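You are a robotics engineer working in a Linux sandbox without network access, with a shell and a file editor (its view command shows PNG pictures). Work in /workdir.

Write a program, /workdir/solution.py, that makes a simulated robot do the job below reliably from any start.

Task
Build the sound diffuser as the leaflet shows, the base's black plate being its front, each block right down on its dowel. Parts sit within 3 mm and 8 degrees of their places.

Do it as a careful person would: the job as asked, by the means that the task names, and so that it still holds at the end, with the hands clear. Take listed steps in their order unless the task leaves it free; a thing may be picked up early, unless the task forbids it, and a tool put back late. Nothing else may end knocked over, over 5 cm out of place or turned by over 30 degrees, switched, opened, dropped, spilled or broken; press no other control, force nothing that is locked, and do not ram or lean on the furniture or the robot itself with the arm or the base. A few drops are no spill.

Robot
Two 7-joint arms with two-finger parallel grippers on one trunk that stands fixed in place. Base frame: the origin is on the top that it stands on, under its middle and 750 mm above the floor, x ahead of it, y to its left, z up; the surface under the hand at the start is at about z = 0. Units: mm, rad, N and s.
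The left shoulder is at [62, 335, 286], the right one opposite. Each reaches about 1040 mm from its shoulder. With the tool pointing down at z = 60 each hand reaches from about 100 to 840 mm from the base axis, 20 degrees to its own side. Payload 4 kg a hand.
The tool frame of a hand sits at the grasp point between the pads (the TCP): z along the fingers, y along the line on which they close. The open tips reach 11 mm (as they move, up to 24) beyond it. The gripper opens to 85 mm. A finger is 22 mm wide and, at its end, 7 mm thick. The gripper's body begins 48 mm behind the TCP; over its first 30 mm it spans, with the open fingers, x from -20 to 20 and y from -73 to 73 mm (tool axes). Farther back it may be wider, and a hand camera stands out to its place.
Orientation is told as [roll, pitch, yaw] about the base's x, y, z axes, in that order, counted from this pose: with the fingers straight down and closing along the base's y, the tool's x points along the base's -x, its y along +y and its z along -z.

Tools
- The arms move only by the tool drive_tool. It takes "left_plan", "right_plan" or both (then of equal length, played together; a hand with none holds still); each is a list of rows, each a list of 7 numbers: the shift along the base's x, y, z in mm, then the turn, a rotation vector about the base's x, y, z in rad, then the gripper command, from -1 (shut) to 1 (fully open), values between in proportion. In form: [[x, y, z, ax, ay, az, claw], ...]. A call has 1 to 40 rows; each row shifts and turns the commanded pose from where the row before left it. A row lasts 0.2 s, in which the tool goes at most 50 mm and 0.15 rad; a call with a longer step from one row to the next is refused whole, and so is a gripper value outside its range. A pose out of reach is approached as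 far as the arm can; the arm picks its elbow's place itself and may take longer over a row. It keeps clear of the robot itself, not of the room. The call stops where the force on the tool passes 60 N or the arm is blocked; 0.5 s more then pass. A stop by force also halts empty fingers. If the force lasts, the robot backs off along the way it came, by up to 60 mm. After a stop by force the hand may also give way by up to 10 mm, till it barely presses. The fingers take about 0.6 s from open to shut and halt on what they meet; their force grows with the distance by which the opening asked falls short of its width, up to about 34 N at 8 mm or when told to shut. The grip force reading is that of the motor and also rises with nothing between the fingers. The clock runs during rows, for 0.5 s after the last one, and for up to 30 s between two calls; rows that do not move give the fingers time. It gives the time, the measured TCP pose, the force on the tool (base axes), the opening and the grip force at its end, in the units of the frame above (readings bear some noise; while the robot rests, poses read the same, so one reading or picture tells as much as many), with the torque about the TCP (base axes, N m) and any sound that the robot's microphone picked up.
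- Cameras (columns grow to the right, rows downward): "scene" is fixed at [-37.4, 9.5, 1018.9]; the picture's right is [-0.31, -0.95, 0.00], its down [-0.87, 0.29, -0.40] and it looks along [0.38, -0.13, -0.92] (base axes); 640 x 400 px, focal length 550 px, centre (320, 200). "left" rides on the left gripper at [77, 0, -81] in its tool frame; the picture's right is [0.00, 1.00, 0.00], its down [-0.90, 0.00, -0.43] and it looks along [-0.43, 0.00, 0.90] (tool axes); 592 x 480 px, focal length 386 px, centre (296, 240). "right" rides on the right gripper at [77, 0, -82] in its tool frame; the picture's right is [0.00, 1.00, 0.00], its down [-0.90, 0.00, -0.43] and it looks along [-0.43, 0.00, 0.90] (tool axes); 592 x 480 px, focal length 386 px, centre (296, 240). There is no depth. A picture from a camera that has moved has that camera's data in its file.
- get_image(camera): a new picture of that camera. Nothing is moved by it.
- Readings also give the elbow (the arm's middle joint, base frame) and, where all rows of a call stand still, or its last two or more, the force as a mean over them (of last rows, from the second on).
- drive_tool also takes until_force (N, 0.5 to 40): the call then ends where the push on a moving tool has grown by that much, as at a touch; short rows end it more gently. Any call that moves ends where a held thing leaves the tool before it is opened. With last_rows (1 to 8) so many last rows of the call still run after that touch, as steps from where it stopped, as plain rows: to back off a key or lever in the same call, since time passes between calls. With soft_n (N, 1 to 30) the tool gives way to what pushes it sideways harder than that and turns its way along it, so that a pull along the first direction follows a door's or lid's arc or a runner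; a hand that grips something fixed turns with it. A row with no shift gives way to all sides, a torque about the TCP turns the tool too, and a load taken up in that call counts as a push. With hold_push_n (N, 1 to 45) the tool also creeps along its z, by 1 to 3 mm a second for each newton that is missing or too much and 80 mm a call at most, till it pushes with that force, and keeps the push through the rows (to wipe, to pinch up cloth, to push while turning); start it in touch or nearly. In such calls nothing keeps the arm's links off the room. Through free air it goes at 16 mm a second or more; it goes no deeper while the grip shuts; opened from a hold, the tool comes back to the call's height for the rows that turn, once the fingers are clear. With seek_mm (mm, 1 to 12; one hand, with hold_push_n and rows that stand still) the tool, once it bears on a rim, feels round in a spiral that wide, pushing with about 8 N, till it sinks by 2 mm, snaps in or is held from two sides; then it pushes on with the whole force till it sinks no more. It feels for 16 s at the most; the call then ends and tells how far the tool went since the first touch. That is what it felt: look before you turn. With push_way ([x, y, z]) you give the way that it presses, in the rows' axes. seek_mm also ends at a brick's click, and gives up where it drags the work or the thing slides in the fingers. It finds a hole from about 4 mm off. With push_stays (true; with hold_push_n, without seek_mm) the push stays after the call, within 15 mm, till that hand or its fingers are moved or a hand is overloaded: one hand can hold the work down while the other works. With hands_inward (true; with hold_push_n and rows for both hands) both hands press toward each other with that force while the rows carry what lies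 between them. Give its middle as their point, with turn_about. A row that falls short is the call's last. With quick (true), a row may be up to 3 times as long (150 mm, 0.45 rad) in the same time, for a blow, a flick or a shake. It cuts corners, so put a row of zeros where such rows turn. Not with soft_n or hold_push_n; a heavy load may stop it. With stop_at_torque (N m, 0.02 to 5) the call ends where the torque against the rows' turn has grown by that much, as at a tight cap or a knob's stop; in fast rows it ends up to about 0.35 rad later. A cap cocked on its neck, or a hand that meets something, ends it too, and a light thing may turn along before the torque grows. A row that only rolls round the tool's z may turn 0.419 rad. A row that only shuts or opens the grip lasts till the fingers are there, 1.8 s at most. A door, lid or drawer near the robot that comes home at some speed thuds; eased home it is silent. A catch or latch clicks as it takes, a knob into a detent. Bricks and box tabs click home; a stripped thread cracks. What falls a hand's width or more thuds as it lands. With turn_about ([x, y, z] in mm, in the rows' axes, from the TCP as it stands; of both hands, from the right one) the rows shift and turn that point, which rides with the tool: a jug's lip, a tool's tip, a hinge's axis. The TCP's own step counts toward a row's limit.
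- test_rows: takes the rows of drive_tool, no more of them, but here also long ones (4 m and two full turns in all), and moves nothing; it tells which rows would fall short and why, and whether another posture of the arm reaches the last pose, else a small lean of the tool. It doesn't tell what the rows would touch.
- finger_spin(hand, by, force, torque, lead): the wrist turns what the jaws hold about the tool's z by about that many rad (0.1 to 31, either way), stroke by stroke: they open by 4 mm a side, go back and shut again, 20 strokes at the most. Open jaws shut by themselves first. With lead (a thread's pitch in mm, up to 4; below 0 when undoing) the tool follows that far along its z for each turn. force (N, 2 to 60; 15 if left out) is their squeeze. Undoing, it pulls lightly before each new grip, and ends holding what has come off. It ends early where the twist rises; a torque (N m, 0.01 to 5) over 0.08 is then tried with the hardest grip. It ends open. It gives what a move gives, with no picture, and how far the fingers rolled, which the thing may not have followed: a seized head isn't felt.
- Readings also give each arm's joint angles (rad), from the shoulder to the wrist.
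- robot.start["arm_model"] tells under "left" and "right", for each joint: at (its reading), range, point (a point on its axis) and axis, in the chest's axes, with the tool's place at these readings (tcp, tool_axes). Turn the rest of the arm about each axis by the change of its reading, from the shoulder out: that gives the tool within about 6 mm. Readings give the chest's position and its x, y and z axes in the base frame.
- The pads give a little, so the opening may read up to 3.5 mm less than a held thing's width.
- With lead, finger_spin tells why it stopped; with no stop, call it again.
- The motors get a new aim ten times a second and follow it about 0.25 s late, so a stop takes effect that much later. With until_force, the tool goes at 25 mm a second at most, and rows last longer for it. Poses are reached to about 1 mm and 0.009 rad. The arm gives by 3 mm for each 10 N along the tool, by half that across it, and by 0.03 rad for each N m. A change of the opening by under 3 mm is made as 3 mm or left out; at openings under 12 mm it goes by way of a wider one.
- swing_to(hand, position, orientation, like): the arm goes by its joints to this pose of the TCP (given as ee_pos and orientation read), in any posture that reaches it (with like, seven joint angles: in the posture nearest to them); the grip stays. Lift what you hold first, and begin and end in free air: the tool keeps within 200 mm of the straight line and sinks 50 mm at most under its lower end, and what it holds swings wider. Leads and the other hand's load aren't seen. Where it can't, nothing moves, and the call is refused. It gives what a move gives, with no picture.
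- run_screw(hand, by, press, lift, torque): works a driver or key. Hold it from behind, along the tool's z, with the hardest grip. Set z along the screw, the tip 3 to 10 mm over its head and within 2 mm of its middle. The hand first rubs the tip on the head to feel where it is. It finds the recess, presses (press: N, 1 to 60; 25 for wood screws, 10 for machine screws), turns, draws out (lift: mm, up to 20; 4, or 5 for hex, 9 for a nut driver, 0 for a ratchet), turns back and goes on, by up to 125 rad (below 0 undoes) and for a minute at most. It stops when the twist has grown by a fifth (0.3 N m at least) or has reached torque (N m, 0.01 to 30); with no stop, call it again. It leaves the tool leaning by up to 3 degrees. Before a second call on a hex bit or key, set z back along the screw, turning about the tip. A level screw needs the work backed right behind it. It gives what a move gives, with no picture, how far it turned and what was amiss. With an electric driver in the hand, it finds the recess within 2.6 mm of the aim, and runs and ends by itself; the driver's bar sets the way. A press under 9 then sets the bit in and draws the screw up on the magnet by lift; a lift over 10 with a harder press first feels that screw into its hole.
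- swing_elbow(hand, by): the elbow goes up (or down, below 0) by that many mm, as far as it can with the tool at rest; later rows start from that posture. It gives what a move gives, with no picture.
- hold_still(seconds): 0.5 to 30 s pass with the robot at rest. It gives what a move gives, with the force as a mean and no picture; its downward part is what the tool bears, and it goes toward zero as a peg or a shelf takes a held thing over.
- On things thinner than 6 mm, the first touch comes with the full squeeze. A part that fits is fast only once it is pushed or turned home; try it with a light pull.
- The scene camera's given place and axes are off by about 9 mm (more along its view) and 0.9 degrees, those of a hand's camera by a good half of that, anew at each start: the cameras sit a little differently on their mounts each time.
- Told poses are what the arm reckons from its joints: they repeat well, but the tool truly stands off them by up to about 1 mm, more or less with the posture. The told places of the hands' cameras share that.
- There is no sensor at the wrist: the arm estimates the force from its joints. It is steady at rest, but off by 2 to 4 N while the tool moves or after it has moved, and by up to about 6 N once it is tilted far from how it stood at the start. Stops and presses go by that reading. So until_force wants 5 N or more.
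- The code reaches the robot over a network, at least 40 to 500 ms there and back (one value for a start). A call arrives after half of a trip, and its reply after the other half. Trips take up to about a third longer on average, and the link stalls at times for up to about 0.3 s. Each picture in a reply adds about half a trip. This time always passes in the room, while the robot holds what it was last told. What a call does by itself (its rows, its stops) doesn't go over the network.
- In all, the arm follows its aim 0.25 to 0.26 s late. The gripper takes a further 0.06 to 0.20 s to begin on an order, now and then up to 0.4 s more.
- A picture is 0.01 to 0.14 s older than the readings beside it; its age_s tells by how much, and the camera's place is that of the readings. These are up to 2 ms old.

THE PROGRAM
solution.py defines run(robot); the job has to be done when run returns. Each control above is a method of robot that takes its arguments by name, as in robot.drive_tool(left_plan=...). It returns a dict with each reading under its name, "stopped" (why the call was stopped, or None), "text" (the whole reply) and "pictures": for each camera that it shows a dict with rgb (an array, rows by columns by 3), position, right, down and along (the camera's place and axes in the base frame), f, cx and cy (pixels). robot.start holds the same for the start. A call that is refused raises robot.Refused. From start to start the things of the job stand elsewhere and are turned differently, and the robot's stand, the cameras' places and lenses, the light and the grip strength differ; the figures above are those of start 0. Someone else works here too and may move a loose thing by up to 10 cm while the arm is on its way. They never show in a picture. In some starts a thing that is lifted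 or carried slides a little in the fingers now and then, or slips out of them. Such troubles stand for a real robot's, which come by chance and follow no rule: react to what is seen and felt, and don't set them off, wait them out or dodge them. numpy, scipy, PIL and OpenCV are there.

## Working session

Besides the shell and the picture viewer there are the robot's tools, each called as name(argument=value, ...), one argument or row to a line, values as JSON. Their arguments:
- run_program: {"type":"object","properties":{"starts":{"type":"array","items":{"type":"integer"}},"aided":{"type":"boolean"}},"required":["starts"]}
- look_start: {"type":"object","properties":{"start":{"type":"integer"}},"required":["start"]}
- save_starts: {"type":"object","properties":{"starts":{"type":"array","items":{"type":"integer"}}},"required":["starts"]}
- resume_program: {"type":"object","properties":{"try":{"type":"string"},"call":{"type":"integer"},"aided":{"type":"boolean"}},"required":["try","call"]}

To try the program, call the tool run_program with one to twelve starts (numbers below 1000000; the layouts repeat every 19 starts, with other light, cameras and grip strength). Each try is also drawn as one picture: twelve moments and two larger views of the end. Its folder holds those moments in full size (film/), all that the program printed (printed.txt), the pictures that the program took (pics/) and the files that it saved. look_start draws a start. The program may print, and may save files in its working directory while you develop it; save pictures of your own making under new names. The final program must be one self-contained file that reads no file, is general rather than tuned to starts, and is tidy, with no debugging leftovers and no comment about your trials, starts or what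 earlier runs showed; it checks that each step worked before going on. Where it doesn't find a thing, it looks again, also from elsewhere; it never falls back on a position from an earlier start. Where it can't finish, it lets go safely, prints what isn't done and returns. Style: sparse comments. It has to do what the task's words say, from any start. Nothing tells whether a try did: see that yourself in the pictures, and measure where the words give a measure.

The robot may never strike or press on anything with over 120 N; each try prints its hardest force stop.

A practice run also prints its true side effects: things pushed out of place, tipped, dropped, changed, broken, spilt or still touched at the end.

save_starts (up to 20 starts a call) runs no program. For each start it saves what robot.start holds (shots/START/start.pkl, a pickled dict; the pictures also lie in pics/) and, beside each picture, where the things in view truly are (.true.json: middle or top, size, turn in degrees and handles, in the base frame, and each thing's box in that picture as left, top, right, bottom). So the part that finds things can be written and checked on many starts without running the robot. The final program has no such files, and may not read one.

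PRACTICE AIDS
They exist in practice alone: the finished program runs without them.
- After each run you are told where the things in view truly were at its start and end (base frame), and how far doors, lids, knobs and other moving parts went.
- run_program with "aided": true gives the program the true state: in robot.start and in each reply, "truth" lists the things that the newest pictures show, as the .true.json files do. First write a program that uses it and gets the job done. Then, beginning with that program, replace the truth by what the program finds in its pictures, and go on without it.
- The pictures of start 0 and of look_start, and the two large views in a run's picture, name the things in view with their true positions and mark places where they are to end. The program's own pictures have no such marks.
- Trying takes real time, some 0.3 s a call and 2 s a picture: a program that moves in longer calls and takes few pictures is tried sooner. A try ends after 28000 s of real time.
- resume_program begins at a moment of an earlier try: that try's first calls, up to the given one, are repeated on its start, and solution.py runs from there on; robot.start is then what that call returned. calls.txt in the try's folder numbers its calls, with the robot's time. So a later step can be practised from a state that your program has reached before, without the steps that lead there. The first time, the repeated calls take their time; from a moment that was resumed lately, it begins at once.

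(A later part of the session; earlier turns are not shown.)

View /workdir/runs/050_start57018/film.png

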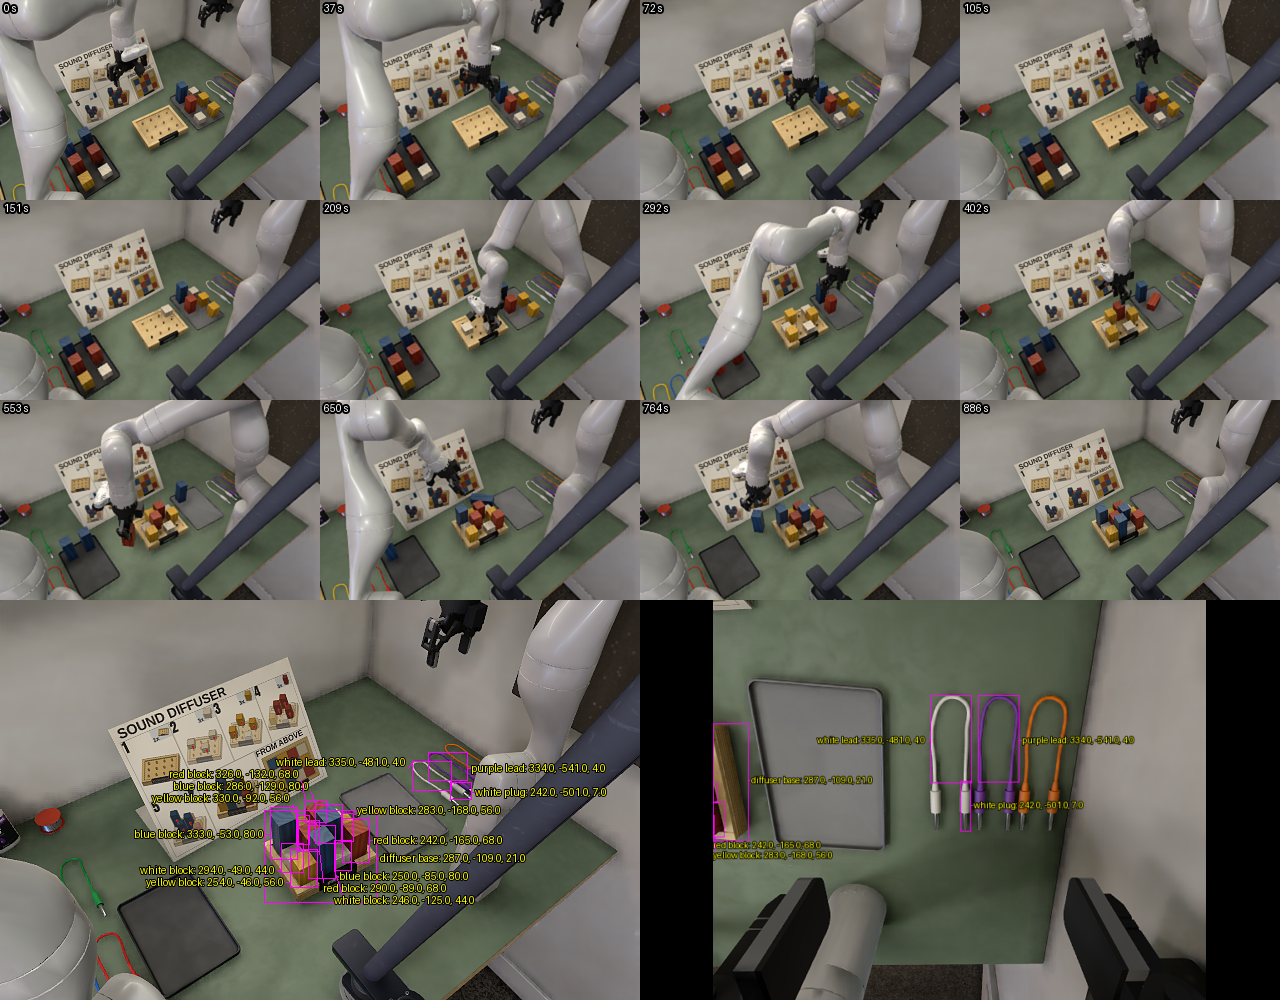

